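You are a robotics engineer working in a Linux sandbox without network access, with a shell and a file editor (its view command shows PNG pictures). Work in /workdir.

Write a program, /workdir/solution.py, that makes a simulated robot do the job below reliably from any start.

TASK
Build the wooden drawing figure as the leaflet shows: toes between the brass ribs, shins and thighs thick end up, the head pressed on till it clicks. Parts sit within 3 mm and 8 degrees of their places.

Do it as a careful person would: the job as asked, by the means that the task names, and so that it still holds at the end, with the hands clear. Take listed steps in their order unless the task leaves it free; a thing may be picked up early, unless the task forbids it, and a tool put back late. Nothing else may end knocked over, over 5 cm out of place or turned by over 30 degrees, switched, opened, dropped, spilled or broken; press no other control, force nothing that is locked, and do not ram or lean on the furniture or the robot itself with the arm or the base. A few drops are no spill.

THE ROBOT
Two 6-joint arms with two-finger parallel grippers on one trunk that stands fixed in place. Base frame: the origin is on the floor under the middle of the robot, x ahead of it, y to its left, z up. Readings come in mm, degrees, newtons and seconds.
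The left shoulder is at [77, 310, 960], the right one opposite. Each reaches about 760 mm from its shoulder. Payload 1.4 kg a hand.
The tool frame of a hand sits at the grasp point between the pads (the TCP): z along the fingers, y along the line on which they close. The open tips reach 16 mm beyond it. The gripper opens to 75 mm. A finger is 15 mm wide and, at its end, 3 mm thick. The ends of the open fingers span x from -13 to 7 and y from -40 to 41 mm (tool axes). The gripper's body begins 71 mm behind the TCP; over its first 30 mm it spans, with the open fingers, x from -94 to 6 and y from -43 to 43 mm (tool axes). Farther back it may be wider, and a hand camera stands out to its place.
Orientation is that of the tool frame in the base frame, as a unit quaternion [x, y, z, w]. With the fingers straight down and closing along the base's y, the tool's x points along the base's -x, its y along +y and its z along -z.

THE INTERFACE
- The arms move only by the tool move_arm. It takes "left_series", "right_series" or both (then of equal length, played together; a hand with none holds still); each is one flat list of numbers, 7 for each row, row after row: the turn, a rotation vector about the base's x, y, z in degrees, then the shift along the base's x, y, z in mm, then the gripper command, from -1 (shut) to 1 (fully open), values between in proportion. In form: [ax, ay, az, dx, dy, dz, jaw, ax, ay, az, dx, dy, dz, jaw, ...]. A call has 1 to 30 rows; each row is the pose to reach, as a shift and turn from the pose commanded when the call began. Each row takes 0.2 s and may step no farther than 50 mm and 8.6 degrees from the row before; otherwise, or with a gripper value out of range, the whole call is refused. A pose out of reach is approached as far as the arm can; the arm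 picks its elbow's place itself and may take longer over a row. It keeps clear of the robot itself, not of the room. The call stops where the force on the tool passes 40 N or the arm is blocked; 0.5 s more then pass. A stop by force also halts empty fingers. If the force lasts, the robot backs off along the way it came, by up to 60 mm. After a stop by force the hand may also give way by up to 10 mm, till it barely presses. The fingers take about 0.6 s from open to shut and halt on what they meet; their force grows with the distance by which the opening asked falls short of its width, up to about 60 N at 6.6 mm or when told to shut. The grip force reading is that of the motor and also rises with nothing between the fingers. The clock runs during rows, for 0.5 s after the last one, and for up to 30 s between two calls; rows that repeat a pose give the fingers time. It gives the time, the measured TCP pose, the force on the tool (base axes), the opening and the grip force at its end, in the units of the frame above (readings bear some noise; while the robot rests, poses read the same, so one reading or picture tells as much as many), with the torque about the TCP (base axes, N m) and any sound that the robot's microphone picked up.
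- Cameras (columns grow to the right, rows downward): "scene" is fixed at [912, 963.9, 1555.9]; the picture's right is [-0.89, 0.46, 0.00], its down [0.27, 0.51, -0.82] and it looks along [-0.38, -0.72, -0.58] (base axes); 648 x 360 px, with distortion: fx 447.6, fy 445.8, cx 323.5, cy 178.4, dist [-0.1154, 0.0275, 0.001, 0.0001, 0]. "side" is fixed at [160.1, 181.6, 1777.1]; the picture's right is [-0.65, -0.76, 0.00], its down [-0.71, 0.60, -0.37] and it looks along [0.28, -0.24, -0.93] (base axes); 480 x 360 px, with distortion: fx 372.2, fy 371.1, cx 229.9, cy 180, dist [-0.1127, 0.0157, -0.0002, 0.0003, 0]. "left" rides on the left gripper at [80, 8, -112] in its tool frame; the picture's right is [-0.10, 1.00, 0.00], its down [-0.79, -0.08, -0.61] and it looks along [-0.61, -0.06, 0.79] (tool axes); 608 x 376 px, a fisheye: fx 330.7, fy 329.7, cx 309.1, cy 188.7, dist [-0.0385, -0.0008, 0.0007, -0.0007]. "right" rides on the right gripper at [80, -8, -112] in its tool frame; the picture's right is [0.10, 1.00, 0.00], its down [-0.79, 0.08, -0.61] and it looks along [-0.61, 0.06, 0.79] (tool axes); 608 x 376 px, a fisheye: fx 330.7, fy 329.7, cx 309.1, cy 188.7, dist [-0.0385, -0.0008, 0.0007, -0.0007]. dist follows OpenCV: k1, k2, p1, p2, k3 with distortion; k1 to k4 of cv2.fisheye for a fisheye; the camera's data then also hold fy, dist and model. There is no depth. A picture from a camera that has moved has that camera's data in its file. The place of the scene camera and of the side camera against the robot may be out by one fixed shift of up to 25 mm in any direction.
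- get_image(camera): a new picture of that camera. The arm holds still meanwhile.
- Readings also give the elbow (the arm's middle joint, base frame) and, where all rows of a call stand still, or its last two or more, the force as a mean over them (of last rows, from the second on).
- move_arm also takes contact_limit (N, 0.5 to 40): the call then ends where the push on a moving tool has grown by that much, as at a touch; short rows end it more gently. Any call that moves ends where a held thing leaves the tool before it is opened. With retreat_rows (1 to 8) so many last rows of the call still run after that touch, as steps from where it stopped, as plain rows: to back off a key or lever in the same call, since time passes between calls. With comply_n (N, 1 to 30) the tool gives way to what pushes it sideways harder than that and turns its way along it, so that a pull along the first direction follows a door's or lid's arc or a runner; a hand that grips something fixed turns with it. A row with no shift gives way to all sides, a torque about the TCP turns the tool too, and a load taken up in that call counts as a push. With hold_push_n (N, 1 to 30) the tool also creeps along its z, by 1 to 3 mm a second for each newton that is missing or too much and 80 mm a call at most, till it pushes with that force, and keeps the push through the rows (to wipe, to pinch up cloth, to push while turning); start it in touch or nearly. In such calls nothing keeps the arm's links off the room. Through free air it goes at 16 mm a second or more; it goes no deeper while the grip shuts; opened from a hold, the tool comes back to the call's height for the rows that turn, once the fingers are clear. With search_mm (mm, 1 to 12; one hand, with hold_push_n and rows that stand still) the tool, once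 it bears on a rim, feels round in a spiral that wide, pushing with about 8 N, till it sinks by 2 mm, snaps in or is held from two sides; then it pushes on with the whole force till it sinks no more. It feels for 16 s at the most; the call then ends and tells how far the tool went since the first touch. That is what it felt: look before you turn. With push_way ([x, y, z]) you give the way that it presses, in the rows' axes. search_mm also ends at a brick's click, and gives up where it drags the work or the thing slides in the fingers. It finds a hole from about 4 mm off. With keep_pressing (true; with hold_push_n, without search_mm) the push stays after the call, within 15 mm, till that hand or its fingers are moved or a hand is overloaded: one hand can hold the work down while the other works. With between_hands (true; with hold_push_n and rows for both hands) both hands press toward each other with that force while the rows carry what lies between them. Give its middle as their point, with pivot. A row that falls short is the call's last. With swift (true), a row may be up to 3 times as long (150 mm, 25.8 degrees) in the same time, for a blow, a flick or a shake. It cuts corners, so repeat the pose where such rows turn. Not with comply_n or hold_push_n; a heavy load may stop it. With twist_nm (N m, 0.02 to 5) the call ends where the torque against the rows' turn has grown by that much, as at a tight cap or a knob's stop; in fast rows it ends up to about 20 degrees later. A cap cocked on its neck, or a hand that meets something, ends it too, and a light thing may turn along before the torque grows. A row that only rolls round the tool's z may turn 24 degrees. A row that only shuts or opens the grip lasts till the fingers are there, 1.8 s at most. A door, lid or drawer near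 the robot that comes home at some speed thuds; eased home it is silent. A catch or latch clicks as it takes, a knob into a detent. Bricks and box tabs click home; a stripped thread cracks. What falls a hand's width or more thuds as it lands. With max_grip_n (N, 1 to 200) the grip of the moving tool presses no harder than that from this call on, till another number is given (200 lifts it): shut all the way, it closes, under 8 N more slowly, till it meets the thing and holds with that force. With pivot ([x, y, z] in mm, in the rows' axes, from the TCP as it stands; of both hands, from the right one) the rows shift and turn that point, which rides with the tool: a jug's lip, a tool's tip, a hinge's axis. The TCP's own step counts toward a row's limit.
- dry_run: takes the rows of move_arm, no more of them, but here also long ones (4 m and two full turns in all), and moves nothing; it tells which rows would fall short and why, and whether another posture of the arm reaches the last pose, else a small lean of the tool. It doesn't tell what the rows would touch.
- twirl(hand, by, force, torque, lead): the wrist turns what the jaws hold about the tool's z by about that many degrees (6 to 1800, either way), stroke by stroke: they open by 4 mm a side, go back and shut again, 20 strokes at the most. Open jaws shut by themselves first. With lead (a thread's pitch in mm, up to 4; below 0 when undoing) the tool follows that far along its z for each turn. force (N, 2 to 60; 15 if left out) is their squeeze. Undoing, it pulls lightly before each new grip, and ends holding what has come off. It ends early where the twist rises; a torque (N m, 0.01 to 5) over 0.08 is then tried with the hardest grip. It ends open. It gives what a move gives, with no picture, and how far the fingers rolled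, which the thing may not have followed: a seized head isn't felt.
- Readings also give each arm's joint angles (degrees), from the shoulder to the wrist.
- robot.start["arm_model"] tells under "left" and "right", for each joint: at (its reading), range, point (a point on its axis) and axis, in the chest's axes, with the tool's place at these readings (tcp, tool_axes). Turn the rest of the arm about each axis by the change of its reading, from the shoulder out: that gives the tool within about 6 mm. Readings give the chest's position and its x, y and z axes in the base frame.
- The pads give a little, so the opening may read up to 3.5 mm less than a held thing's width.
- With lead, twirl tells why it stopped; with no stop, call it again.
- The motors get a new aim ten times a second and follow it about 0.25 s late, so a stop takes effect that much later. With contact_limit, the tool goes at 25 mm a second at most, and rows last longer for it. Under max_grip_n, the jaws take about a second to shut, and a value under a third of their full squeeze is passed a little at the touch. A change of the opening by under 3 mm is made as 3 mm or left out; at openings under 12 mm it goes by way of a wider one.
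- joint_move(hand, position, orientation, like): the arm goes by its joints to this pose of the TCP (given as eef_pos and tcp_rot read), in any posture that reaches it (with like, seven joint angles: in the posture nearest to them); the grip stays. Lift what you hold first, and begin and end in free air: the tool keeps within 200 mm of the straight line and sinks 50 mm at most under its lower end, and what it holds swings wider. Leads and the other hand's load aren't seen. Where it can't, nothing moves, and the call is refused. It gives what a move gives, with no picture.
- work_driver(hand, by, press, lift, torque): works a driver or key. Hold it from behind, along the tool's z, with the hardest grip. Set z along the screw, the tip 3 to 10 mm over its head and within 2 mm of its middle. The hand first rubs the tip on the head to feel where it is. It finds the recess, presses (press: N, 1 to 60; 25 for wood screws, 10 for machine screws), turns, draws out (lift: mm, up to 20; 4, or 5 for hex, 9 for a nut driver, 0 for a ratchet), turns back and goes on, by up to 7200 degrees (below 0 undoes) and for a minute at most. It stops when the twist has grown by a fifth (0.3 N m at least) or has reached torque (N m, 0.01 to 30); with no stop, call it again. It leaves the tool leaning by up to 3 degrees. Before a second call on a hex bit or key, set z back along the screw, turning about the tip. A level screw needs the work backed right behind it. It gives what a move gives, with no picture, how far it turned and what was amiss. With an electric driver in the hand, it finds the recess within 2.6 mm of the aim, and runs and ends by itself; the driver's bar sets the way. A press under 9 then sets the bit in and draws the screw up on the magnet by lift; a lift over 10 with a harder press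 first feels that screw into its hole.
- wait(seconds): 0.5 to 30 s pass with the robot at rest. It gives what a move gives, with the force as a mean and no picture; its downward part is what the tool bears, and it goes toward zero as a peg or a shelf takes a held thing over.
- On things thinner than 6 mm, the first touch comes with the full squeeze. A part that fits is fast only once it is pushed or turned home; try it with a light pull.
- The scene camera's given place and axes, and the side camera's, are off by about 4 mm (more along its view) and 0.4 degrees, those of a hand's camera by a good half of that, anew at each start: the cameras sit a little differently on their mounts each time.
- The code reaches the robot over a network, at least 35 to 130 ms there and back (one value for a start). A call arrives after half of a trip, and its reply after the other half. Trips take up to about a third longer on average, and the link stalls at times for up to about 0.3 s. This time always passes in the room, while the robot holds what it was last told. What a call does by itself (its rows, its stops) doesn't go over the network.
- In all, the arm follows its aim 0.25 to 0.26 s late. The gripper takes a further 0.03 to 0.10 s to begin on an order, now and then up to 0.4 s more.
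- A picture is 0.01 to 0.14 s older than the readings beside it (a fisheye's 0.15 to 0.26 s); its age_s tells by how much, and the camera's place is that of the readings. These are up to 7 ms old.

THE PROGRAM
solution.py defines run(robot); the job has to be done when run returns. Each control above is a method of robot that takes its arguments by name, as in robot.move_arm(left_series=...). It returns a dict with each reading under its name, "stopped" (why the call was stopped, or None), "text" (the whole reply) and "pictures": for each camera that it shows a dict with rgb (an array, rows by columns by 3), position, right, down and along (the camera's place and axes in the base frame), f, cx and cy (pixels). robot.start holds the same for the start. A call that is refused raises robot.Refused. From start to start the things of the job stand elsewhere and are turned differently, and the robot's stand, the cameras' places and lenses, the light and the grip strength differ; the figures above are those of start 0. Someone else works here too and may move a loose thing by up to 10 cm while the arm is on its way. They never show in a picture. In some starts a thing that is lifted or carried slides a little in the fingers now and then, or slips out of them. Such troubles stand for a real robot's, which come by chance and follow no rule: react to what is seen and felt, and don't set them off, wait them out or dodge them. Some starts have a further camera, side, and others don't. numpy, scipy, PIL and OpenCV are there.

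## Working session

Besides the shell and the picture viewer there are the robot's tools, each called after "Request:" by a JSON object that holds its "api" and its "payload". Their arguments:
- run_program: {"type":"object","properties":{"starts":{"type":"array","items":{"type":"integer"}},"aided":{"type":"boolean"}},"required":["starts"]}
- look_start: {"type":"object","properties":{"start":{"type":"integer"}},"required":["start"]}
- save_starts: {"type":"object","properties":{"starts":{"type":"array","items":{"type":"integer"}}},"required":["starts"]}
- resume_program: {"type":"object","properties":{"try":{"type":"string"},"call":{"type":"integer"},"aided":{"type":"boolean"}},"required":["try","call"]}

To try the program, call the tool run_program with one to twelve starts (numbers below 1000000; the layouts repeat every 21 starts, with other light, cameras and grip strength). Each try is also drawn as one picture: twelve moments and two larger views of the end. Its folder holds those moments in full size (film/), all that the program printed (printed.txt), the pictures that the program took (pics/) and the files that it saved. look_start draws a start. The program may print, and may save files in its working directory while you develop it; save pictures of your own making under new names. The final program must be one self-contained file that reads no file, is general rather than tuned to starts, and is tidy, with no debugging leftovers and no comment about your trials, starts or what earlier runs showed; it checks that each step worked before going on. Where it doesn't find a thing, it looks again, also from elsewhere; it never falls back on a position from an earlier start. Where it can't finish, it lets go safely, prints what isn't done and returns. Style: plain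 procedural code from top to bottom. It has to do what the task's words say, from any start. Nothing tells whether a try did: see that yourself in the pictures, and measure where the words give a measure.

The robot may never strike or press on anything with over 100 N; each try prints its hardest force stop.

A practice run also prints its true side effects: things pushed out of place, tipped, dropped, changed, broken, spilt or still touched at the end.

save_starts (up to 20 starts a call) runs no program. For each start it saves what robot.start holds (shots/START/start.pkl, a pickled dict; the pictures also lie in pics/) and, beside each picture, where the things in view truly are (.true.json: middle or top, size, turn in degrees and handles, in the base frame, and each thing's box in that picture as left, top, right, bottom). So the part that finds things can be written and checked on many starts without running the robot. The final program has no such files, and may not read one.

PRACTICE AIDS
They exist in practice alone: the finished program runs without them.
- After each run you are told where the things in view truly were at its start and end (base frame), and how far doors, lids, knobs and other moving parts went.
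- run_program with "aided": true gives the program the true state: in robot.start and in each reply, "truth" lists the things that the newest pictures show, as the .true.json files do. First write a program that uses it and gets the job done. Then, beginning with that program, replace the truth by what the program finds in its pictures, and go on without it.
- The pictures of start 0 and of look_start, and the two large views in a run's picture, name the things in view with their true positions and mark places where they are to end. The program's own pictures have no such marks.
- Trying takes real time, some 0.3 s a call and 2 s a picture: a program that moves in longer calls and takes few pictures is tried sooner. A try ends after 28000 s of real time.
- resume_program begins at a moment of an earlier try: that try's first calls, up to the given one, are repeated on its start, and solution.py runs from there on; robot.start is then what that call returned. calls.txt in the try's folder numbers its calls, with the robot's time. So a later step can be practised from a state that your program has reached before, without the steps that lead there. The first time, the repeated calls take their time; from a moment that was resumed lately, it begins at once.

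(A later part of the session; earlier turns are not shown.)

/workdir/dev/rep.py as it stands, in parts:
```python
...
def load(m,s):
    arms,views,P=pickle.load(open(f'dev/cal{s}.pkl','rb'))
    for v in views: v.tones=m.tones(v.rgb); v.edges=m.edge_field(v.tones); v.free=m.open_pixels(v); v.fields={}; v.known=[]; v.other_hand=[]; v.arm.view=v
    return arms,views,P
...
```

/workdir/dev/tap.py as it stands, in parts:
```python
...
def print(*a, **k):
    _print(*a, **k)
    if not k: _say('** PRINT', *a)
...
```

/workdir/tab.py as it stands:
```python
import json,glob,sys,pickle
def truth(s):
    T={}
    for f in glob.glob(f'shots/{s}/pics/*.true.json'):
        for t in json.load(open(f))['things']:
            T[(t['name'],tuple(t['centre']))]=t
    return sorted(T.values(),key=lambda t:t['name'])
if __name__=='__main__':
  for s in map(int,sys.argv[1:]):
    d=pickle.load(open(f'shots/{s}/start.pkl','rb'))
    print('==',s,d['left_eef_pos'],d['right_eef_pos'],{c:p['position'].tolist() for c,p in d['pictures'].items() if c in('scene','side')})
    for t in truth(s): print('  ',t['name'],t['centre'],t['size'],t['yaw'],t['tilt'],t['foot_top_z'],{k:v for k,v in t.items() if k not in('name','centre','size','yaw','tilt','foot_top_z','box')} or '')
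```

```bash
cd /workdir && cat src/i_work.py dev/tap.py dev/mk.sh dev/tr.sh dev/vs.py
```

```text
# ---------------------------------------------------------------- taking, setting down and threading

SQUEEZE = 25


def take(world, plan):
    arm, item, hand = plan.arm, plan.item, plan.start
    park(world, other_arm(world, arm))
    set_jaws(arm, plan.width + SLACK)
    go(world, arm, joints_for(arm, raised(hand, item.rise)))
    before, views, item.views = middle(item), item.views, None
    view = fit([item], [photograph(arm)] + views, standing(world), doubt=(2, 2, 1, 0.1, 0.1, 2), drift=(0.01, 1.5, 1.5), reach=5)[0]
    require(confirmed(world, item, [view]) > 0.3, f"the {item.kind} has moved")
    hand = pose(middle(item) - before) @ hand
    arm.way_out = hand[2, 3] + item.rise
    come_down(arm, raised(hand, 5), 1.5)
    require(norm(glide(arm, hand, pace=3)) < 6, f"the hand met something beside the {item.kind}")
    set_jaws(arm, 0, max_grip_n=SQUEEZE)
    if not -5 < arm.width - plan.width < 2:
        let_go(arm, plan.width)
        raise Mishap(f"the grip on the {item.kind} failed")
    arm.held, item.in_hand, item.width, item.rise = item, inv(hand_pose(arm)) @ item.T, plan.width, RISE
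    world.loose, world.vacated = [other for other in world.loose if other is not item], world.vacated + [middle(item)]
    withdraw(arm)


def let_go(arm, width):
    set_jaws(arm, width + SLACK)
    arm.held = None
    withdraw(arm)


def has_slipped(arm):
    return arm.width < 0.55 * arm.held.width


def set_down(world, arm, hand):
    item = arm.held
    go(world, arm, joints_for(arm, raised(hand, RISE)))
    require(not has_slipped(arm), f"the {item.kind} has slipped out")
    arm.way_out = hand[2, 3] + RISE
    glide(arm, raised(hand, 10))
    glide(arm, raised(hand, -1), pace=3)
    item.T = hand @ item.in_hand
    world.loose.append(item)
    let_go(arm, item.width)


def sight_in(world, arm, seat):
    """Measures the held part and what it goes on with both cameras. Gives the part's pose in its seat."""
    item, base, helper, drift = arm.held, base_of(world, seat), other_arm(world, arm), (0.01, 1.5, 1.5)
    own = photograph(arm)
    require(not has_slipped(arm), f"the {item.kind} has slipped out")
    item.T = own.hand @ item.in_hand
    views = look_twice(world, helper, item, [own], carry(seat_pose(world, seat), lattice((-3, 3), (-3, 3), seat.lift - np.array([-1, 5, 10]))))
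    park(world, helper)
    views = fit_base(world, seat, views, drift)
    x, z, swing = lattice(np.arange(-9, 10, 3), np.arange(-9, 10, 3), np.arange(-45, 46, 9)).T
    slid = own.hand @ turned_about(np.array([0, 0, 8]), np.outer(swing, (0, 1, 0)), np.c_[x, 0 * x, z]) @ item.in_hand
    for poses in (item.T[None], slid):
        item.T = search(item.kind, poses, without(views, standing(world)), 1, 3)
        views = fit([item, base], views, standing(world), doubt=[(2, 2, 2, 6, 6, 6), (2, 2, 1, 0.3, 0.3, 1)], drift=drift)
        if (match := confirmed(world, item, views)) > 0.48:
            break
    require(match > 0.3, f"the {item.kind} isn't seen in the hand")
    item.in_hand = inv(views[0].hand) @ item.T
    return nearest_fit(item, seat_pose(world, seat))


def onto_tip(world, arm, hand):
    """Lowers the held part past the hand's pose at the tip; where it is blocked, tries again a little to the side."""
    for attempt in range(3):
        aim = pose(np.r_[world.dice.normal(0, 0.5 * attempt, 2), 0]) @ hand
        come_down(arm, raised(aim, 2.5), 1)
        glide(arm, raised(aim, -4), pace=3)
        if glide(arm, raised(aim, -10), pace=3)[2] < 4.5:
            return
        glide(arm, raised(hand_pose(arm), 8))
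    glide(arm, raised(hand, HOVER))


def thread(world, plan):
    """Puts the held part on its rod or pin. Tells whether it did; it doesn't where the part lies in the hand otherwise than planned."""
    arm, item, seat = plan.arm, plan.item, plan.seat
    go(world, arm, joints_for(arm, raised(plan.end, seat.lift + HOVER)))
    for attempt in range(6):
        arm.way_out = plan.end[2, 3] + seat.lift + HOVER
        goal = sight_in(world, arm, seat)
        hand, off = goal @ inv(item.in_hand), (item.T - goal)[:3, 3]
        if off[2] < seat.lift - 4 and norm(off[:2]) < 2.5:
            break
        withdraw(arm)
        if norm((hand - plan.end)[:3, 3]) > 10 or norm(turn_of(hand @ inv(plan.end))) > 10:
            return False
        arm.way_out = hand[2, 3] + seat.lift + HOVER
        onto_tip(world, arm, raised(hand, seat.lift))
    else:
        raise Mishap(f"the {item.kind} doesn't go on")
    for height in np.arange(plan.stop + 0.5, off[2], 30)[::-1]:
        if glide(arm, raised(hand, height))[2] > 5:
            break
    item.T, item.seat = goal, seat
    world.built.append(item)
    let_go(arm, item.width)
    return True


def check_seat(world, item):
    """Makes sure that a part has sunk into its seat. One that hasn't counts as loose again."""
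    arm, seat, views = nearest_arm(world, item), item.seat, []
    park(world, other_arm(world, arm))
    set_jaws(arm, 75)
    for heights in ([0], np.arange(0, seat.lift, 3)):
        views = fit_base(world, seat, look_twice(world, arm, item, views), 0.7)
        goal = nearest_fit(item, seat_pose(world, seat))
        poses = raised(goal, heights)[:, None] @ spin("z", [0] if item.kind in ROUND else np.arange(-60, 61, 10))
        item.T = search(item.kind, poses, without(views, standing(world, item)), 1, 4)
        item.views = fit([item], views, standing(world), doubt=(2, 2, 2, 5, 5, 8), drift=0.3)[-2:]
        seen, height, turn = confirmed(world, item, item.views) > 0.3, item.T[2, 3] - goal[2, 3], turn_of(item.T @ inv(nearest_fit(item, goal)))
        if seen and height < 4 and abs(turn[2]) < 8:
            item.T, item.views = goal, None
            return
        item.T, found = goal, item.T
    world.built = [other for other in world.built if other is not item]
    require(seen, f"the {item.kind} isn't in its seat")
    item.T, item.seat, item.rise = found, None, max(seat.lift + HOVER - height, RISE)
    world.loose.append(item)


def choose(world, seats):
    """The plan for the part in hand, or for the part that gets to one of these seats with the fewest stops."""
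    kind = seats[0].kind
    items = in_hands(world) or sorted((item for item in world.loose if item.kind == kind), key=lambda item: -item.rise)
    require(items, f"no {kind} is to be seen")
    for detours in range(3):
        for item in items:
            if not item.views and not in_hands(world):
                examine(world, item)
            plans = [plan for seat in seats if (plan := plan_move(world, item, seat, detours))]
            if plans:
                return min(plans, key=lambda plan: plan.cost)
    raise Mishap(f"no grip gets a {kind} to its place")


def advance(world, seats):
    """Brings one part to one of these seats, or at least nearer to it."""
    plan = choose(world, seats)
    if not plan.arm.held:
        take(world, plan)
    if not plan.seat:
        set_down(world, plan.arm, plan.end)
    elif thread(world, plan):
        check_seat(world, plan.item)
        world.setbacks = 0


# ---------------------------------------------------------------- the job

def take_stock(world, views):
    """Finds the stand, the rack and the parts that are still on the table."""
    find_stand(world, views[len(views) // 2:])
    placed = [item.kind for item in world.built + in_hands(world) + world.racked]
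    kinds = [kind for kind in set(KIT) for _ in range(KIT.count(kind) - placed.count(kind))]
    found = find_parts(world, views, kinds, world.leaflets + world.fixed + [world.stand] + world.built + world.racked)
    world.loose = world.racked + [item for kind in sorted(set(kinds)) for item in [item for item in found if item.kind == kind][:kinds.count(kind)]]


def first_look(robot):
    arms = [new_arm(robot, name) for name in ("left", "right")]
    views = survey(arms)
    calibrate(arms, views)
    world = SimpleNamespace(arms=arms, mats=level(arms, views), built=[], loose=[], vacated=[], refuted=[], setbacks=0, dice=np.random.default_rng(0))
    world.table = world.mats[0].T[2, 3]
    world.leaflets = find_leaflets(world, views)
    find_stand(world, views[len(SURVEY):])
    kinds = [kind for kind in KIT if kind != "arm"] + ["rack"]
    found = find_parts(world, views, kinds, world.leaflets + [world.stand])
    rack = next(item for item in found if item.kind == "rack")
    world.fixed, world.racked = [thing("holder", rack.T)], [thing("arm", rack.T @ T) for T in ON_RACK]
    world.loose = world.racked + [item for kind in sorted(set(KIT)) for item in [item for item in found if item.kind == kind][:KIT.count(kind)]]
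    return world


def recover(world):
    """Takes the hands clear and looks the whole table over again."""
    views = []
    for arm in world.arms:
        if arm.held and has_slipped(arm):
            arm.held = None
        if not arm.held and arm.width < 75:
            set_jaws(arm, arm.width + SLACK)
        withdraw(arm)
    for arm in sorted(world.arms, key=lambda arm: arm.held is not None):
        park(world, arm)
    for arm in world.arms:
        if not arm.held:
            set_jaws(arm, 75)
        for q in for_side(arm, SURVEY):
            if travel_room(world, arm, q[None])[0] > 15:
                go(world, arm, q)
                views.append(photograph(arm))
        park(world, arm)
    world.racked = [item for item in world.racked if any(item is other for other in world.loose + world.racked) and not hasattr(item, "in_hand")]
    take_stock(world, views)


def run(robot):
    world, unsure, mishaps = first_look(robot), False, 0
    for _ in range(70):
        try:
            if unsure:
                recover(world)
            if not open_seats(world) or mishaps > 8:
                break
            advance(world, open_seats(world))
            unsure = False
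        except (Mishap, robot.Refused) as trouble:
            print("Trouble:", trouble)
            unsure, mishaps, world.setbacks = True, mishaps + 1, world.setbacks + 1
            if mishaps > 9:
                break
    for arm in world.arms:
        park(world, arm)


import pickle as _pickle, time as _time, traceback as _tb, os as _os
np.set_printoptions(precision=1, suppress=True, linewidth=200)
class _Tap:
    def __init__(s, r):
        s.r = r; s.start = r.start; s.Refused = r.Refused; s.log = [('start', {}, s.slim(r.start))]
    def slim(s, r):
        return {**r, 'pictures': {c: {k: v for k, v in p.items() if k != 'rgb'} for c, p in r.get('pictures', {}).items()}}
    def __getattr__(s, name):
        def call(**k):
            try: r = getattr(s.r, name)(**k)
            except s.Refused as e:
                s.log.append((name, k, str(e))); raise
            s.log.append((name, k, s.slim(r)))
            if name != 'get_image':
                odd = [l for l in r['text'].split('\n') if any(w in l.lower() for w in ('sound', 'heard', 'click', 'thud', 'short by', 'stopped'))]
                if r['stopped'] or odd: _say('   !!', r['stopped'], ' / '.join(odd)[:200])
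            return r
        return call
_OUT = open('trace.txt', 'w'); _CPU = {}
def _say(*a): print('%4d' % len(TAP.log), *a, file=_OUT, flush=True)
def _crop(v, items, X, half, size=200):
    z = unit(X - v.T[:3, 3]); x = unit(np.cross(z, UP)); y = np.cross(z, x); g = np.linspace(-half, half, size)
    im = cv2.remap(np.ascontiguousarray(v.rgb[..., ::-1]), project(v, X + g[None, :, None] * x + g[:, None, None] * y).astype(np.float32), None, cv2.INTER_CUBIC)
    for it in items:
        D = outline(it.form, it.T, v, in_the_way(v, [o for o in standing(WORLD) + items if o is not it]))[0] - v.T[:3, 3]; D = D / (D @ z)[:, None] * norm(X - v.T[:3, 3])
        for a, b in zip(D @ x, D @ y):
            if abs(a) < half and abs(b) < half: cv2.circle(im, (int(round((a / half + 1) / 2 * (size - 1) * 4)), int(round((b / half + 1) / 2 * (size - 1) * 4))), 2, (255, 0, 255), -1, cv2.LINE_AA, 2)
    return im
def _wrap(name, after=None, before=None):
    f = globals()[name]
    def g(*a, **k):
        if before: before(*a, **k)
        t = _time.process_time()
        try: r = f(*a, **k)
        finally: _CPU[name] = _CPU.get(name, 0) + _time.process_time() - t
        if after: after(r, *a, **k)
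        return r
    globals()[name] = g
def _pitch(T): return np.degrees(np.arccos(np.clip(-T[2, 2], -1, 1))) * (1 if T[2, 0] < 0 else -1)
def _conf(r, world, item, views):
    import sys
    global WORLD; WORLD = world
    who = sys._getframe(2).f_code.co_name
    _say(f'  {who} {item.kind} conf {r:.2f}', item.T[:3, 3], 'tilt %.1f hd %.1f low %.1f' % (angle(item.T[:3, 2], UP), heading_of(item.T), lowest(item) - surface(world, middle(item))), np.round(agreement(item, views, standing(world, item))[:, 0] * 100).astype(int))
    held = [a.held for a in world.arms if a.held]
    if who != 'fit_base' or r < 0.35:
        its = [item] + ([b for b in [world.stand] + world.built if b.kind in ('stand', 'pelvis', 'chest') and b is not item] if who in ('sight_in', 'check_seat') else [])
        X = middle(item) - (8 * UP if held else 0)
        cv2.imwrite('v%04d_%s_%s.jpg' % (len(TAP.log), who, item.kind), np.hstack([_crop(v, its, X, max(item.form.radius * 1.1, 14) + (14 if held else 4)) for v in views]), [1, 92])
def _slim(world):
    import copy
    memo = {id(a.robot): None for a in world.arms}
    for f in list(FORMS.values()) + list(FINGERS.values()) + [PALM, CAMERA]: memo[id(f)] = None
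    for a in world.arms: memo[id(a.reply)] = None
    for st in STEPS:
        for k, se in enumerate(st): memo[id(se)] = (next(n for n, x in enumerate(STEPS) if x is st), k)
    for it in world.loose + world.built + world.refuted + world.racked + [a.held for a in world.arms if a.held]: memo[id(getattr(it, 'views', 0))] = None
    return copy.deepcopy(world, memo)
def _adv(world, seats, *a):
    _say('== advance', seats[0].kind, len(seats)); _pickle.dump(_slim(world), open('w%04d.pkl' % (len(TAP.log) - 1), 'wb'))
_wrap('confirmed', _conf)
_wrap('advance', before=_adv)
_wrap('take', before=lambda w, p: _say(f' take {p.item.kind} {p.arm.name} pitch {_pitch(p.start):.0f}>{_pitch(p.end):.0f} w {p.width} stop {p.stop:.0f} cost {p.cost:.1f}', 'seat' if p.seat else 'REST', p.end[:3, 3]),
      after=lambda r, w, p: _say('  width %.1f' % p.arm.width))
_wrap('glide', lambda r, arm, *P, **k: _say('   glide to z %.1f miss' % P[-1][2, 3], r))
def _si(world, arm, seat): world._old = arm.held.in_hand
_wrap('sight_in', before=_si, after=lambda r, w, arm, seat: _say('  in hand', carry(arm.held.in_hand, arm.held.form.middle) - carry(w._old, arm.held.form.middle), turn_of(arm.held.in_hand @ inv(w._old)), 'off', (arm.held.T - raised(r, seat.lift))[:3, 3], turn_of(arm.held.T @ inv(r))))
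_wrap('check_seat', lambda r, w, it: _say('  SEAT', it.kind, it.seat is not None))
_wrap('recover', lambda r, w: _say('  STOCK', w.stand.T[:3, 3], [(i.kind, *middle(i)[:2].round().astype(int).tolist(), round(getattr(i, 'score', 0))) for i in w.loose]), lambda w: _say('== recover'))
_wrap('set_down', before=lambda w, a, h: _say(' set_down', a.name, h[:3, 3]))
_wrap('thread', before=lambda w, p: _say(f' thread {p.item.kind} {p.arm.name} pitch {_pitch(p.end):.0f} stop {p.stop:.0f}'))
_print = print
def print(*a, **k):
    _print(*a, **k)
    if not k: _say('** PRINT', *a)
for _n in ('route', 'look', 'fit', 'search', 'plan_move', 'first_look', 'photograph'): _wrap(_n)
_run = run
def run(robot):
    global TAP
    TAP = _Tap(robot); t = _time.time()
    try: _run(TAP)
    except Exception: _say(_tb.format_exc()); print(_tb.format_exc()[-300:])
    _pickle.dump(TAP.log, open('log.pkl', 'wb')); _say('real %.0f cpu %.0f' % (_time.time() - t, _time.process_time()), {k: round(v) for k, v in _CPU.items()})
def _load(robot, path):
    global WORLD
    WORLD = w = _pickle.load(open(path, 'rb'))
    for it in w.mats + w.leaflets + w.fixed + [w.stand] + w.built + w.loose + [a.held for a in w.arms if a.held]: it.form = FORMS[it.kind]
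    for it in w.built: it.seat = STEPS[it.seat[0]][it.seat[1]]
    for it in w.refuted: it.form = FORMS[it.kind]
    for a in w.arms: a.robot = robot; a.reply = robot.start
    return w
cd /workdir; cat src/*.py dev/tap.py $1 > solution.py; python3 -m py_compile solution.py
# tr.sh run first last [g] : compact trace; g shows the glides
f=$(ls -d /workdir/runs/$1)/trace.txt
grep -v '^ *\(File\|try:\|~\|\^\)' $f | awk -v a=${2:-0} -v b=${3:-99999} '{n=$1+0; if ($1 ~ /^[0-9]+$/) k=n; if (k>=a && k<=b) print}' | sed -e 's/np.float64//; s/array//g; s/  */ /g; s/\[ /[/g; s/ *\]/]/g' | cut -c1-165 | awk -v g=$4 '/glide to z/{sub(/^ */,""); if(g)s=s" | "int($5)" "$7" "$8" "$9; next} {if(s)print "    "s; s=""; print} END{if(s)print s}'
import sys,glob,cv2,os
sys.path.insert(0,'/workdir/dev')
from mont import mont
d=glob.glob('/workdir/runs/'+sys.argv[1])[0]; fs=sorted(f for p in sys.argv[2:] for f in glob.glob(d+'/v'+p+'*.jpg'))
mont([cv2.imread(f) for f in fs],2 if len(fs)>1 else 1,'/tmp/v.png',[os.path.basename(f)[1:-4] for f in fs])
```

```bash
cd /workdir && cat dev/rep.py dev/bench.py dev/hold1.py dev/plan1.py dev/all.sh; ls runs | tail -8; ls cases | wc -l
```

```text
import sys,pickle,os,glob,json,time,importlib
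import numpy as np, cv2
os.chdir('/workdir'); sys.path[:0]=['/workdir','/workdir/dev']
np.set_printoptions(precision=2,suppress=True,linewidth=200)
from mont import mont
from tab import truth
def build(files=None):
    import types
    src=''.join(open(f).read() for f in (files or sorted(glob.glob('src/*.py'))))
    path=f'/tmp/m{os.getpid()}.py'; open(path,'w').write(src); m=types.ModuleType('m'); sys.modules['m']=m; exec(compile(src,path,'exec'),m.__dict__); return m
class Done(BaseException): pass
class Replay:
    class Refused(Exception): pass
    def __init__(s,run):
        s.dir=glob.glob(f'runs/{run}')[0]; s.log=pickle.load(open(s.dir+'/log.pkl','rb')); s.start=s.log[0][2]; s.i=0
        s.pics=sorted([f for f in glob.glob(s.dir+'/pics/*.png') if not os.path.basename(f).startswith('000')],key=lambda f:int(os.path.basename(f).split('_')[0])); s.np=0
    def __getattr__(s,name):
        if name.startswith('__'): raise AttributeError
        def call(**k):
            s.i+=1
            if s.i>=len(s.log) or s.log[s.i][0]!=name: raise Done(f'{s.i} {name}')
            r=s.log[s.i][2]
            if isinstance(r,str): raise s.Refused(r)
            if name=='get_image':
                c=k['camera']; f=s.pics[s.np]; s.np+=1
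                if c not in f: raise Done(f'{s.i} camera')
                r={**r,'pictures':{c:{**r['pictures'][c],'rgb':np.ascontiguousarray(cv2.imread(f)[...,::-1])}}}
            return r
        return call
def overlay(m,v,items,X,half,size=300):
    z=m.unit(X-v.T[:3,3]); x=m.unit(np.cross(z,m.UP)); y=np.cross(z,x); g=np.linspace(-half,half,size)
    im=cv2.remap(np.ascontiguousarray(v.rgb[...,::-1]),m.project(v,X+g[None,:,None]*x+g[:,None,None]*y).astype(np.float32),None,cv2.INTER_CUBIC)
    for form,T in items:
        P=m.outline(form,T,v)[0]; rim=np.ones(len(P)); D=P-v.T[:3,3]; D=D/(D@z)[:,None]*m.norm(X-v.T[:3,3])
        for a,b,r in zip(D@x,D@y,rim):
            if abs(a)<half and abs(b)<half: cv2.circle(im,(int(round((a/half+1)/2*(size-1)*4)),int(round((b/half+1)/2*(size-1)*4))),3,(255,0,255) if r else (255,255,0),-1,cv2.LINE_AA,2)
    return im
def top(m,v,z=730,res=1.,box=(200,900,-650,720)):
    X,Y=np.meshgrid(np.arange(box[1],box[0],-res),np.arange(box[3],box[2],-res),indexing='ij'); uv=m.project(v,np.dstack([X,Y,np.full_like(X,z)])).astype(np.float32)
    return cv2.remap(np.ascontiguousarray(v.rgb[...,::-1]),uv,None,cv2.INTER_LINEAR),cv2.remap(m.open_pixels(v),uv,None,cv2.INTER_NEAREST)
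def load(m,s):
    arms,views,P=pickle.load(open(f'dev/cal{s}.pkl','rb'))
    for v in views: v.tones=m.tones(v.rgb); v.edges=m.edge_field(v.tones); v.free=m.open_pixels(v); v.fields={}; v.known=[]; v.other_hand=[]; v.arm.view=v
    return arms,views,P
KIND={'figure stand':'stand','large waist ball':'waist','small joint ball':'ball','wooden arm':'arm','wooden chest':'chest','wooden foot':'foot','wooden pelvis':'pelvis','wooden shin':'shin','wooden thigh':'thigh'}
def true_things(m,s):
    out=[]
    for t in truth(s):
        k=KIND[t['name']]; f=m.FORMS[k]; T=m.pose(t['centre'])@m.spin('z',t['yaw'])@m.pose(-(f.corners.min(0)+f.corners.max(0))/2); it=m.thing(k,T); it.tilt=t['tilt']; it.c=np.array(t['centre']); it.yaw=t['yaw']; out.append(it)
    return out

def draw(m,v,items,k=1):
    im=cv2.resize(np.ascontiguousarray(v.rgb[...,::-1]),None,fx=k,fy=k,interpolation=cv2.INTER_CUBIC)
    for it in items:
        for p in m.outline(it.form,it.T,v,m.in_the_way(v,[]))[1]: cv2.circle(im,tuple(int(round(c*4)) for c in (p+.5)*k-.5),2,(255,0,255),-1,cv2.LINE_AA,2)
    return np.ascontiguousarray(im[::-1,::-1])
def box_middle(m,it): return m.carry(it.T,(it.form.corners.min(0)+it.form.corners.max(0))/2)
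def loaddet(m,s):
    arms,views,w,C=pickle.load(open(f'dev/det{s}.pkl','rb'))
    for v in views: v.tones=m.tones(v.rgb); v.edges=m.edge_field(v.tones); v.fields={}; v.known=[]; v.other_hand=[]; v.arm.view=v
    for it in C+w.mats+w.leaflets+[w.stand]: it.form=m.FORMS[it.kind]
    TT=[x for x in true_things(m,s)]
    A=[(x.c[:2],box_middle(m,it)[:2]) for it in C for x in TT if x.kind==it.kind and x.kind in('thigh','shin','chest','pelvis','waist') and it.score>15 and m.norm((box_middle(m,it)-x.c)[:2])<40]
    M=cv2.estimateAffinePartial2D(*map(np.array,zip(*A)))[0]
    for x in TT:
        c=np.r_[M@np.r_[x.c[:2],1],x.c[2]-730+w.table]; x.T=m.turned_about(x.c,(0,0,np.degrees(np.arctan2(M[1,0],M[0,0]))),c-x.c)@x.T; x.c0=x.c; x.c=c
    return arms,views,w,C,TT
def offline_world(m,s):
    arms,views,w,C,TT=loaddet(m,s); w.arms=arms; w.built=[]; w.loose=[]; w.fixed=[]; w.vacated=[]
    for k in sorted(set(m.KIT)-{'arm'}): w.loose+=[c for c in C if c.kind==k][:m.KIT.count(k)]
    rack=[c for c in C if c.kind=='rack'][0]; w.fixed=[m.thing('holder',rack.T)]; w.loose+=[m.thing('arm',rack.T@T) for T in m.ON_RACK]
    for it in w.loose:
        x=min(TT,key=lambda x:m.norm(x.c-box_middle(m,it)))
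        if x.kind==it.kind and x.tilt in(0,180): it.T=x.T; it.T[2,3]=m.surface(w,it.T[:2,3]) if it.kind!='foot' else it.T[2,3]
        elif it.kind!='arm': it.T=m.raised(it.T,max(0,w.table-m.lowest(it)))
    for a in arms: a.read=m.for_side(a,m.HOME); a.held=None
    return w,views
from rep import *
from types import SimpleNamespace as NS
def load_case(m,f):
    c=pickle.load(open(f,'rb'))
    def th(d):
        it=m.thing(d['kind'],d['T'].copy()); it.seat=m.STEPS[d['seat'][0]][d['seat'][1]] if d['seat'] else None; return it
    w=NS(stand=th(c['stand']),table=c['table'],**{k:[th(x) for x in c[k]] for k in('built','loose','fixed','leaflets','mats')})
    it=th(c['item']); it.in_hand=c['in_hand']; it.width=c['width']; w.arms=[NS(held=it),NS(held=None)]; V=[]
    for d in c['views']:
        v=NS(**d); v.tones=m.tones(v.rgb); v.edges=m.edge_field(v.tones); v.fields={}; v.known=[]; v.other_hand=[]; V.append(v)
    return w,it,m.STEPS[c['seat'][0]][c['seat'][1]],V,c
def crop(m,v,groups,others,X,half,size=240):
    z=m.unit(X-v.T[:3,3]); x=m.unit(np.cross(z,m.UP)); y=np.cross(z,x); g=np.linspace(-half,half,size)
    im=cv2.remap(np.ascontiguousarray(v.rgb[...,::-1]),m.project(v,X+g[None,:,None]*x+g[:,None,None]*y).astype(np.float32),None,cv2.INTER_CUBIC)
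    im=np.uint8(255*(im/255.)**0.7)
    for P,col in groups:
        D=P-v.T[:3,3]; D=D/(D@z)[:,None]*m.norm(X-v.T[:3,3])
        for a,b in zip(D@x,D@y):
            if abs(a)<half and abs(b)<half: cv2.circle(im,(int(round((a/half+1)/2*(size-1)*4)),int(round((b/half+1)/2*(size-1)*4))),2,col,-1,cv2.LINE_AA,2)
    return im
from bench import *
m=build(); fs=[f for p in sys.argv[1:] for f in sorted(glob.glob(f'cases/*{p}*'))]; ims=[]; lab=[]; on=[]
for f in fs:
    w,it,seat,V,c=load_case(m,f); t=time.process_time()
    hand=m.as_things(m.hand_solids(V[0].hand,V[0].width)+[(m.CAMERA,V[0].hand)],1)
    for v in V[1:]: v.other_hand=hand
    it.held_at=m.carry(it.in_hand,{'foot':(0,-4,7.5),'shin':(0,0,30.6),'thigh':(0,0,39)}.get(it.kind,it.form.middle)); old=it.in_hand
    try: a=m.fit_hold(w,it,seat,V)
    except m.Mishap as e: print(f,e); continue
    goal=m.raised(m.nearest_fit(it,m.seat_pose(w,seat)),seat.lift); off=(it.T-goal)[:3,3]; sc,V=it.debug
    if off[2]<-5: on.append(m.norm(off[:2]))
    print(os.path.basename(f)[9:-4],'%.2f'%a,sc.round(),'off',off.round(1),'tilt %.0f'%m.angle(it.T[:3,2],m.UP),'hand',(m.carry(it.in_hand,it.form.middle)-m.carry(old,it.form.middle)).round(1),m.turn_of(it.in_hand@m.inv(old))[1].round(),'%.1fs'%(time.process_time()-t))
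    O=m.standing(w)+[it]
    ims.append(np.hstack([crop(m,v,[(m.outline_of([it],v,O)[0],(255,0,255)),(m.outline_of([m.base_of(w,seat)],v,O)[0],(0,255,255))],O,it.T[:3,3],max(20,it.form.radius*.8),200) for v in V])); lab.append(os.path.basename(f)[9:-4])
print('on rod rms %.2f'%np.sqrt(np.mean(np.square(on))),np.round(sorted(on),1))
mont(ims[:12],2,'/tmp/v.png',lab[:12])
from rep import *
m=build()
def pitch(T): return np.degrees(np.arccos(-T[2,2]))*(1 if T[2,0]<0 else -1)
for s in map(int,sys.argv[1:]):
    w,views=offline_world(m,s); line=''; t0=time.time(); w.setbacks=0; w.dice=np.random.default_rng(0)
    for it in w.loose: it.rise=m.RISE
    while left:=m.open_seats(w):
        kind=left[0].kind; t=time.time()
        its=[x for x in w.loose if x.kind==kind]
        for d in range(3):
            for it in its:
                P=[(p,seat) for seat in left if (p:=m.plan_move(w,it,seat,d))]
                if P: break
            if P: break
        p,seat=min(P,key=lambda e:e[0].cost) if P else (None,left[0])
        if not p: pickle.dump((w.loose,w.built,w.vacated,it),open(f'/tmp/fail{s}{kind}.pkl','wb'))
        if not p or d or p.cost>4.5 or time.time()-t>8 or kind=='foot': line+=f' {kind}'+(f'{"+"*d}:{p.arm.name[0]} {pitch(p.start):.0f}'+(f'>{pitch(p.end):.0f}' if abs(pitch(p.end)-pitch(p.start))>5 else '')+(f' f{p.stop:.0f}' if p.stop else '')+(f' c{p.cost:.0f}' if p.cost>3 else '')+(f' w{p.width:.0f}' if kind in('foot','pelvis','chest','arm') else '') if p else ':FAIL')+(f' t{time.time()-t:.0f}' if time.time()-t>5 else '')+' |'
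        w.loose=[x for x in w.loose if x is not it]; w.vacated.append(it.T[:3,3]); w.built.append(m.thing(kind,m.seat_pose(w,seat))); w.built[-1].seat=seat
    print(s,line,'%.0fs'%(time.time()-t0),flush=True)
export OMP_NUM_THREADS=1 OPENBLAS_NUM_THREADS=1
python3 $1 0 1 2 3 4 5 6 7 > /tmp/c1.txt 2>&1 & python3 $1 8 9 10 12 13 18 19 20 > /tmp/c2.txt 2>&1; wait; cat /tmp/c1.txt /tmp/c2.txt
019_start3
019_start7
020_start3
021_start2
021_start3
021_start5
021_start6
tmp
55
```

View /workdir/start0/pics/000_scene.png

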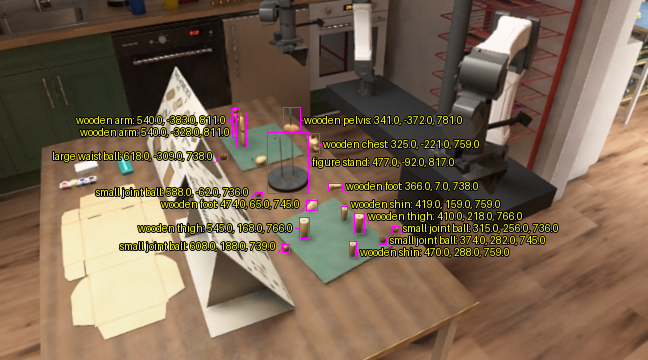

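View /tmp/v.png

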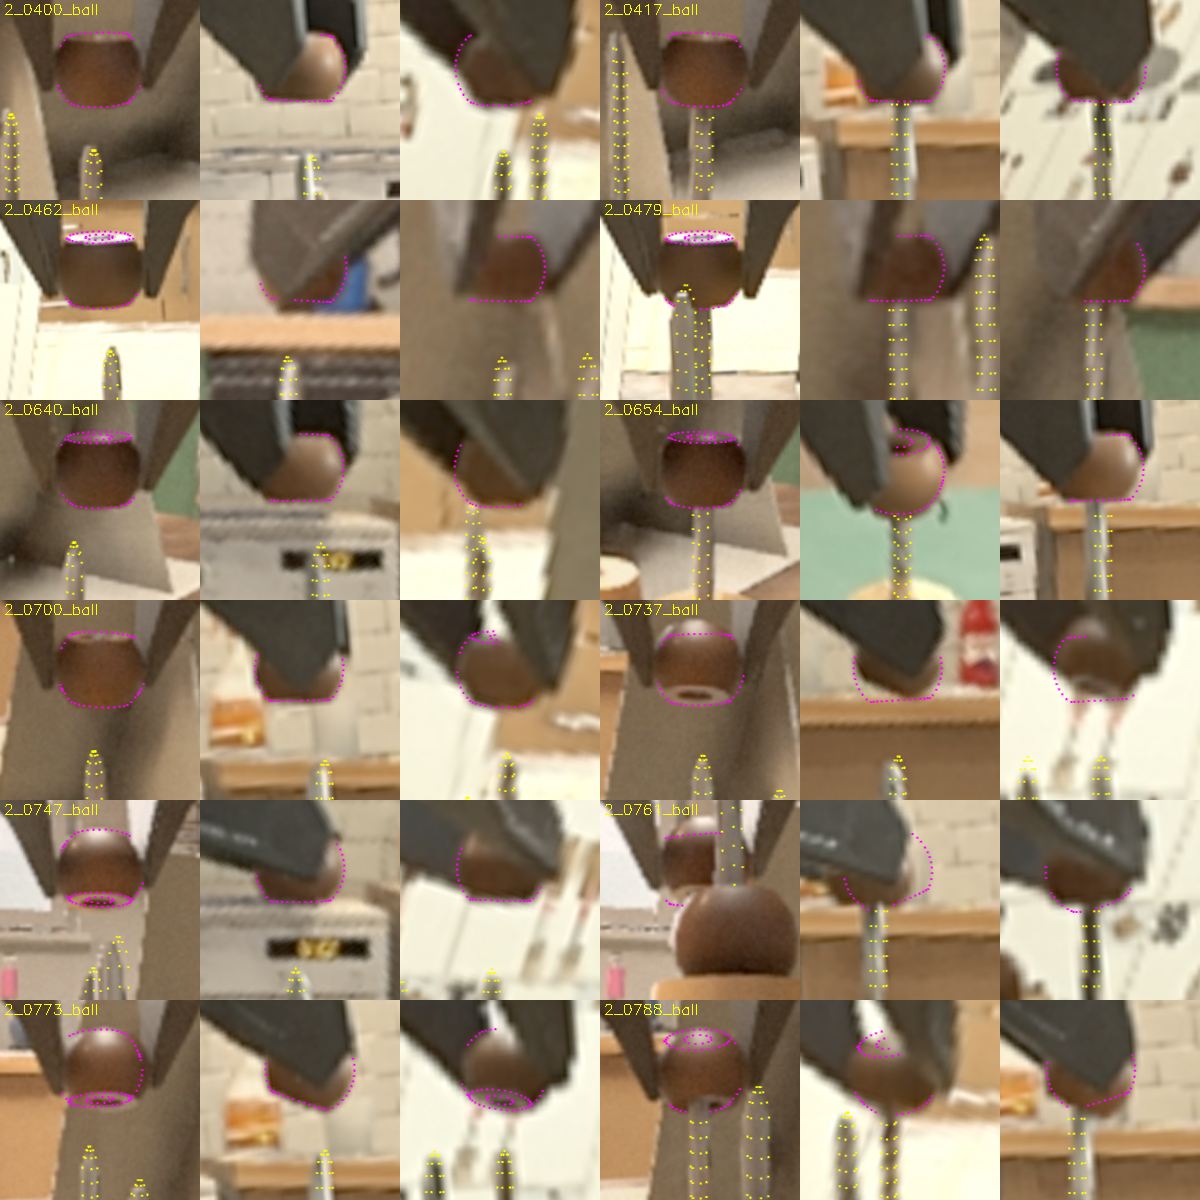

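```bash
cd /workdir && for r in runs/021*; do tail -1 $r/trace.txt; ls $r/pics | wc -l; done; ls runs/021_start5 | head -50 | tr '\n' ' '; ls runs/021_start5/w*; sh dev/tr.sh 021_start5 690 830 g; python3 - <<'E'
import pickle
L=pickle.load(open('/workdir/runs/021_start5/log.pkl','rb'))
from collections import Counter
print(Counter(l[0] for l in L)); 
r=[l for l in L if l[0]=='move_arm'][50]; print(r[2]['pictures'].keys()); print(r[2]['text'])
E
du -sh runs; df -h /workdir | tail -1
```

```text
1598 real 1581 cpu 197 {'photograph': 14, 'search': 58, 'fit': 8, 'first_look': 34, 'route': 29, 'look': 35, 'confirmed': 0, 'plan_move': 15, 'glide': 2, 'take': 4, 'sight_in': 31, 'thread': 36, 'check_seat': 12, 'advance': 76, 'set_down': 0, 'recover': 86}
820
 920 real 963 cpu 218 {'photograph': 11, 'search': 104, 'fit': 4, 'first_look': 34, 'route': 11, 'look': 7, 'confirmed': 0, 'plan_move': 6, 'glide': 0, 'take': 0, 'sight_in': 9, 'thread': 9, 'advance': 16, 'recover': 166}
586
1755 real 1909 cpu 209 {'photograph': 15, 'search': 52, 'fit': 9, 'first_look': 31, 'route': 42, 'look': 51, 'confirmed': 0, 'plan_move': 13, 'glide': 2, 'take': 4, 'sight_in': 46, 'thread': 51, 'advance': 93, 'recover': 84, 'check_seat': 14}
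892
 962 real 1007 cpu 207 {'photograph': 11, 'search': 100, 'fit': 3, 'first_look': 31, 'route': 4, 'look': 3, 'confirmed': 0, 'plan_move': 6, 'glide': 0, 'take': 0, 'sight_in': 3, 'thread': 3, 'advance': 11, 'recover': 164}
596
calls.txt film film.png log.pkl pics printed.txt solution.py trace.txt v0098_examine_foot.jpg v0103_take_foot.jpg v0120_fit_base_stand.jpg v0218_sight_in_foot.jpg v0232_sight_in_foot.jpg v0245_check_seat_foot.jpg v0253_examine_foot.jpg v0259_take_foot.jpg v0275_sight_in_foot.jpg v0289_sight_in_foot.jpg v0301_check_seat_foot.jpg v0308_examine_shin.jpg v0314_take_shin.jpg v0330_sight_in_shin.jpg v0344_sight_in_shin.jpg v0358_check_seat_shin.jpg v0365_examine_shin.jpg v0369_take_shin.jpg v0391_sight_in_shin.jpg v0405_sight_in_shin.jpg v0421_check_seat_shin.jpg v0428_examine_ball.jpg v0432_take_ball.jpg v0448_sight_in_ball.jpg v0464_sight_in_ball.jpg v0478_check_seat_ball.jpg v0485_examine_ball.jpg v0490_take_ball.jpg v0506_sight_in_ball.jpg v0520_sight_in_ball.jpg v0533_check_seat_ball.jpg v0541_examine_thigh.jpg v0547_take_thigh.jpg v0567_sight_in_thigh.jpg v0585_sight_in_thigh.jpg v0597_check_seat_thigh.jpg v0604_examine_thigh.jpg v0608_take_thigh.jpg v0630_sight_in_thigh.jpg v0644_sight_in_thigh.jpg v0657_check_seat_thigh.jpg v0663_examine_ball.jpg runs/021_start5/w0088.pkl
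runs/021_start5/w0207.pkl
runs/021_start5/w0244.pkl
runs/021_start5/w0300.pkl
runs/021_start5/w0357.pkl
runs/021_start5/w0420.pkl
runs/021_start5/w0477.pkl
runs/021_start5/w0532.pkl
runs/021_start5/w0596.pkl
runs/021_start5/w0656.pkl
runs/021_start5/w0710.pkl
runs/021_start5/w0769.pkl
runs/021_start5/w0897.pkl
runs/021_start5/w1012.pkl
runs/021_start5/w1141.pkl
runs/021_start5/w1253.pkl
runs/021_start5/w1394.pkl
runs/021_start5/w1509.pkl
runs/021_start5/w1622.pkl
runs/021_start5/w1633.pkl
     | 910 [-0.3 -0.1 3.9]
 701 fit_base stand conf 0.39 [517.9 -74.9 727.3] tilt 0.1 hd -85.9 low 0.8 [46 37 29]
 701 sight_in ball conf 0.51 [519.7 -92.4 895.9] tilt 2.8 hd -64.4 low 169.3 [54 58 46]
 701 in hand [0.3 -0.1 -0.4] [-0.4 2.9 -0.1] off [-0.2 -0.2 -6.4] [-1.3 2.5 0.]
     | 890 [0.6 -0.7 0.] | 934 [-0.5 -0.5 -1.9]
 711 fit_base stand conf 0.63 [518.3 -75.5 727.7] tilt 0.3 hd -86.8 low 1.1 [64 64]
 711 check_seat ball conf 0.64 [519.8 -93.2 869.3] tilt 3.1 hd -58.9 low 142.6 [72 53]
 711 SEAT ball True
 711 == advance ball 1
 718 examine ball conf 0.62 [467.6 372.5 727.5] tilt 2.4 hd -12.9 low 0.9 [65 62]
 718 take ball left pitch 48>48 w 18 stop 4 cost 2.1 seat [508.8 -56.6 884.2]
 723 take ball conf 0.54 [468.1 374.1 726.8] tilt 0.0 hd -12.8 low 0.5 [57]
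     | 755 [0.7 -0.5 0.1] | 751 [-1.9 -0.9 -1.2] | 747 [0.8 -0.2 0.5] | 742 [1.5 -0.1 1.5] | 782 [-0.2 0.2 -0.2]
 729 width 16.6
 729 thread ball left pitch 48 stop 4
 739 fit_base stand conf 0.54 [517.5 -74.2 726.7] tilt 0.1 hd -87.5 low 0.2 [54 45 63]
 739 sight_in ball conf 0.55 [513.5 -59. 915.6] tilt 1.7 hd 2.3 low 189.1 [56 65 60]
 739 in hand [-0.3 0.2 -1.] [-0.6 -1.3 1.2] off [-2.2 -3.6 14.5] [1.1 -1.3 -0.]
     | 927 [0.6 -1. 2.6] | 923 [-0.9 0.6 -3.5] | 919 [-1. 0.9 -0.4] | 927 [0.3 0.1 -0.8] | 923 [-1.1 -0.2 -2.3] | 919 [-0. 0. -0.5] | 913 [0. -0.1 1.9] | 907 [-0.5 -0.1 0.7]
 756 fit_base stand conf 0.47 [517.3 -73.9 726.8] tilt 0.1 hd -86.9 low 0.4 [38 52 58]
 756 sight_in ball conf 0.50 [515.3 -55.2 891.6] tilt 0.7 hd 1.5 low 165.2 [56 50 56]
 756 in hand [0. 0.3 0.1] [0.5 1. 0.5] off [-0.5 0.3 -10.] [0.2 0.7 -0.]
     | 888 [-0.4 -0.2 -1.4] | 932 [-0.6 0.1 0.5]
 770 fit_base stand conf 0.63 [517.7 -75. 727.5] tilt 0.2 hd -85.8 low 0.9 [67 51]
 770 check_seat ball conf 0.64 [516.8 -57.6 869.7] tilt 3.7 hd 4.0 low 142.9 [72 55]
 770 SEAT ball True
 770 == advance pelvis 1
 776 examine pelvis conf 0.63 [610.8 -182.2 725.9] tilt 0.1 hd -94.1 low -0.4 [58 70]
 776 take pelvis right pitch 54>54 w 4.8 stop 0 cost 0.7 seat [513. -74.7 937.8]
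 780 take pelvis conf 0.59 [611.7 -183. 726.6] tilt 0.0 hd -94.4 low 0.2 [60]
     | 796 [0.3 1.4 1.2] | 792 [-1.2 -0.3 -1.6] | 788 [0.6 -0.7 0.5] | 783 [0.2 0. -0.1] | 823 [-2.3 -0.5 -3.4]
 786 width 4.4
 786 thread pelvis right pitch 54 stop 0
 797 fit_base stand conf 0.45 [517.9 -75. 726.6] tilt 0.0 hd -86.1 low 0.2 [40 54 42]
 797 sight_in pelvis conf 0.63 [516.3 -75.1 913.8] tilt 0.6 hd -85.4 low 187.2 [68 60 60]
 797 in hand [0.4 0.1 0.2] [-0.2 -0.3 -0.4] off [-2.4 -0.2 11.6] [-0.6 0.1 0.7]
     | 970 [-0.5 0.8 -1.2] | 966 [-1. -1.6 -2.6] | 962 [0.3 0.1 0.2] | 955 [-0.3 -0.2 -1.7] | 949 [-0.6 0. -1.8]
 811 fit_base stand conf 0.09 [514.3 -74.7 727.2] tilt 0.2 hd -84.6 low 0.7 [1 14 21]
 811 ** PRINT Trouble: the stand isn't where it was
 811 == recover
 | 973 [-1.5 -1. -4.2]
Counter({'move_arm': 870, 'wait': 442, 'get_image': 442, 'start': 1})
dict_keys([])
clock: 247.1
left_eef_pos: [249.3, 505.6, 999.4]
left_tcp_rot: [-0.461, 0.879, 0.023, 0.115]
left_force: [2.3, 2.7, 2.7]
left_mean force: [2.92, 2.85, 1.73]
left_ft_torque: [0.01, -0.05, -0.02]
left_width: 75.0
left_finger_force: 0.0
left_joint angles: [-49.8, -1.0, 0.0, 100.4, 67.4, 87.5, 5.9]
left_elbow: [70.0, 311.9, 1224.0]
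right_eef_pos: [438.6, -58.6, 925.7]
right_tcp_rot: [-0.06, 0.922, 0.001, 0.382]
right_force: [-1.6, -2.7, -0.1]
right_mean force: [-1.93, -2.53, 0.03]
right_ft_torque: [0.03, -0.03, 0.07]
right_width: 16.4
right_finger_force: 22.9
right_joint angles: [39.2, 15.9, 0.0, 106.8, 18.2, 114.1, 23.1]
right_elbow: [131.0, -242.1, 1214.1]
left joints allow a turn about the tool's z of: [130.0, -120.0]
chest position: [-0.0, -0.0, 960.0]
chest axes: [[1.0, 0.0, 0.0], [0.0, 1.0, 0.0], [0.0, 0.0, 1.0]]
1.8G	runs
/dev/vda        252G  4.4G   77G   6% /
```

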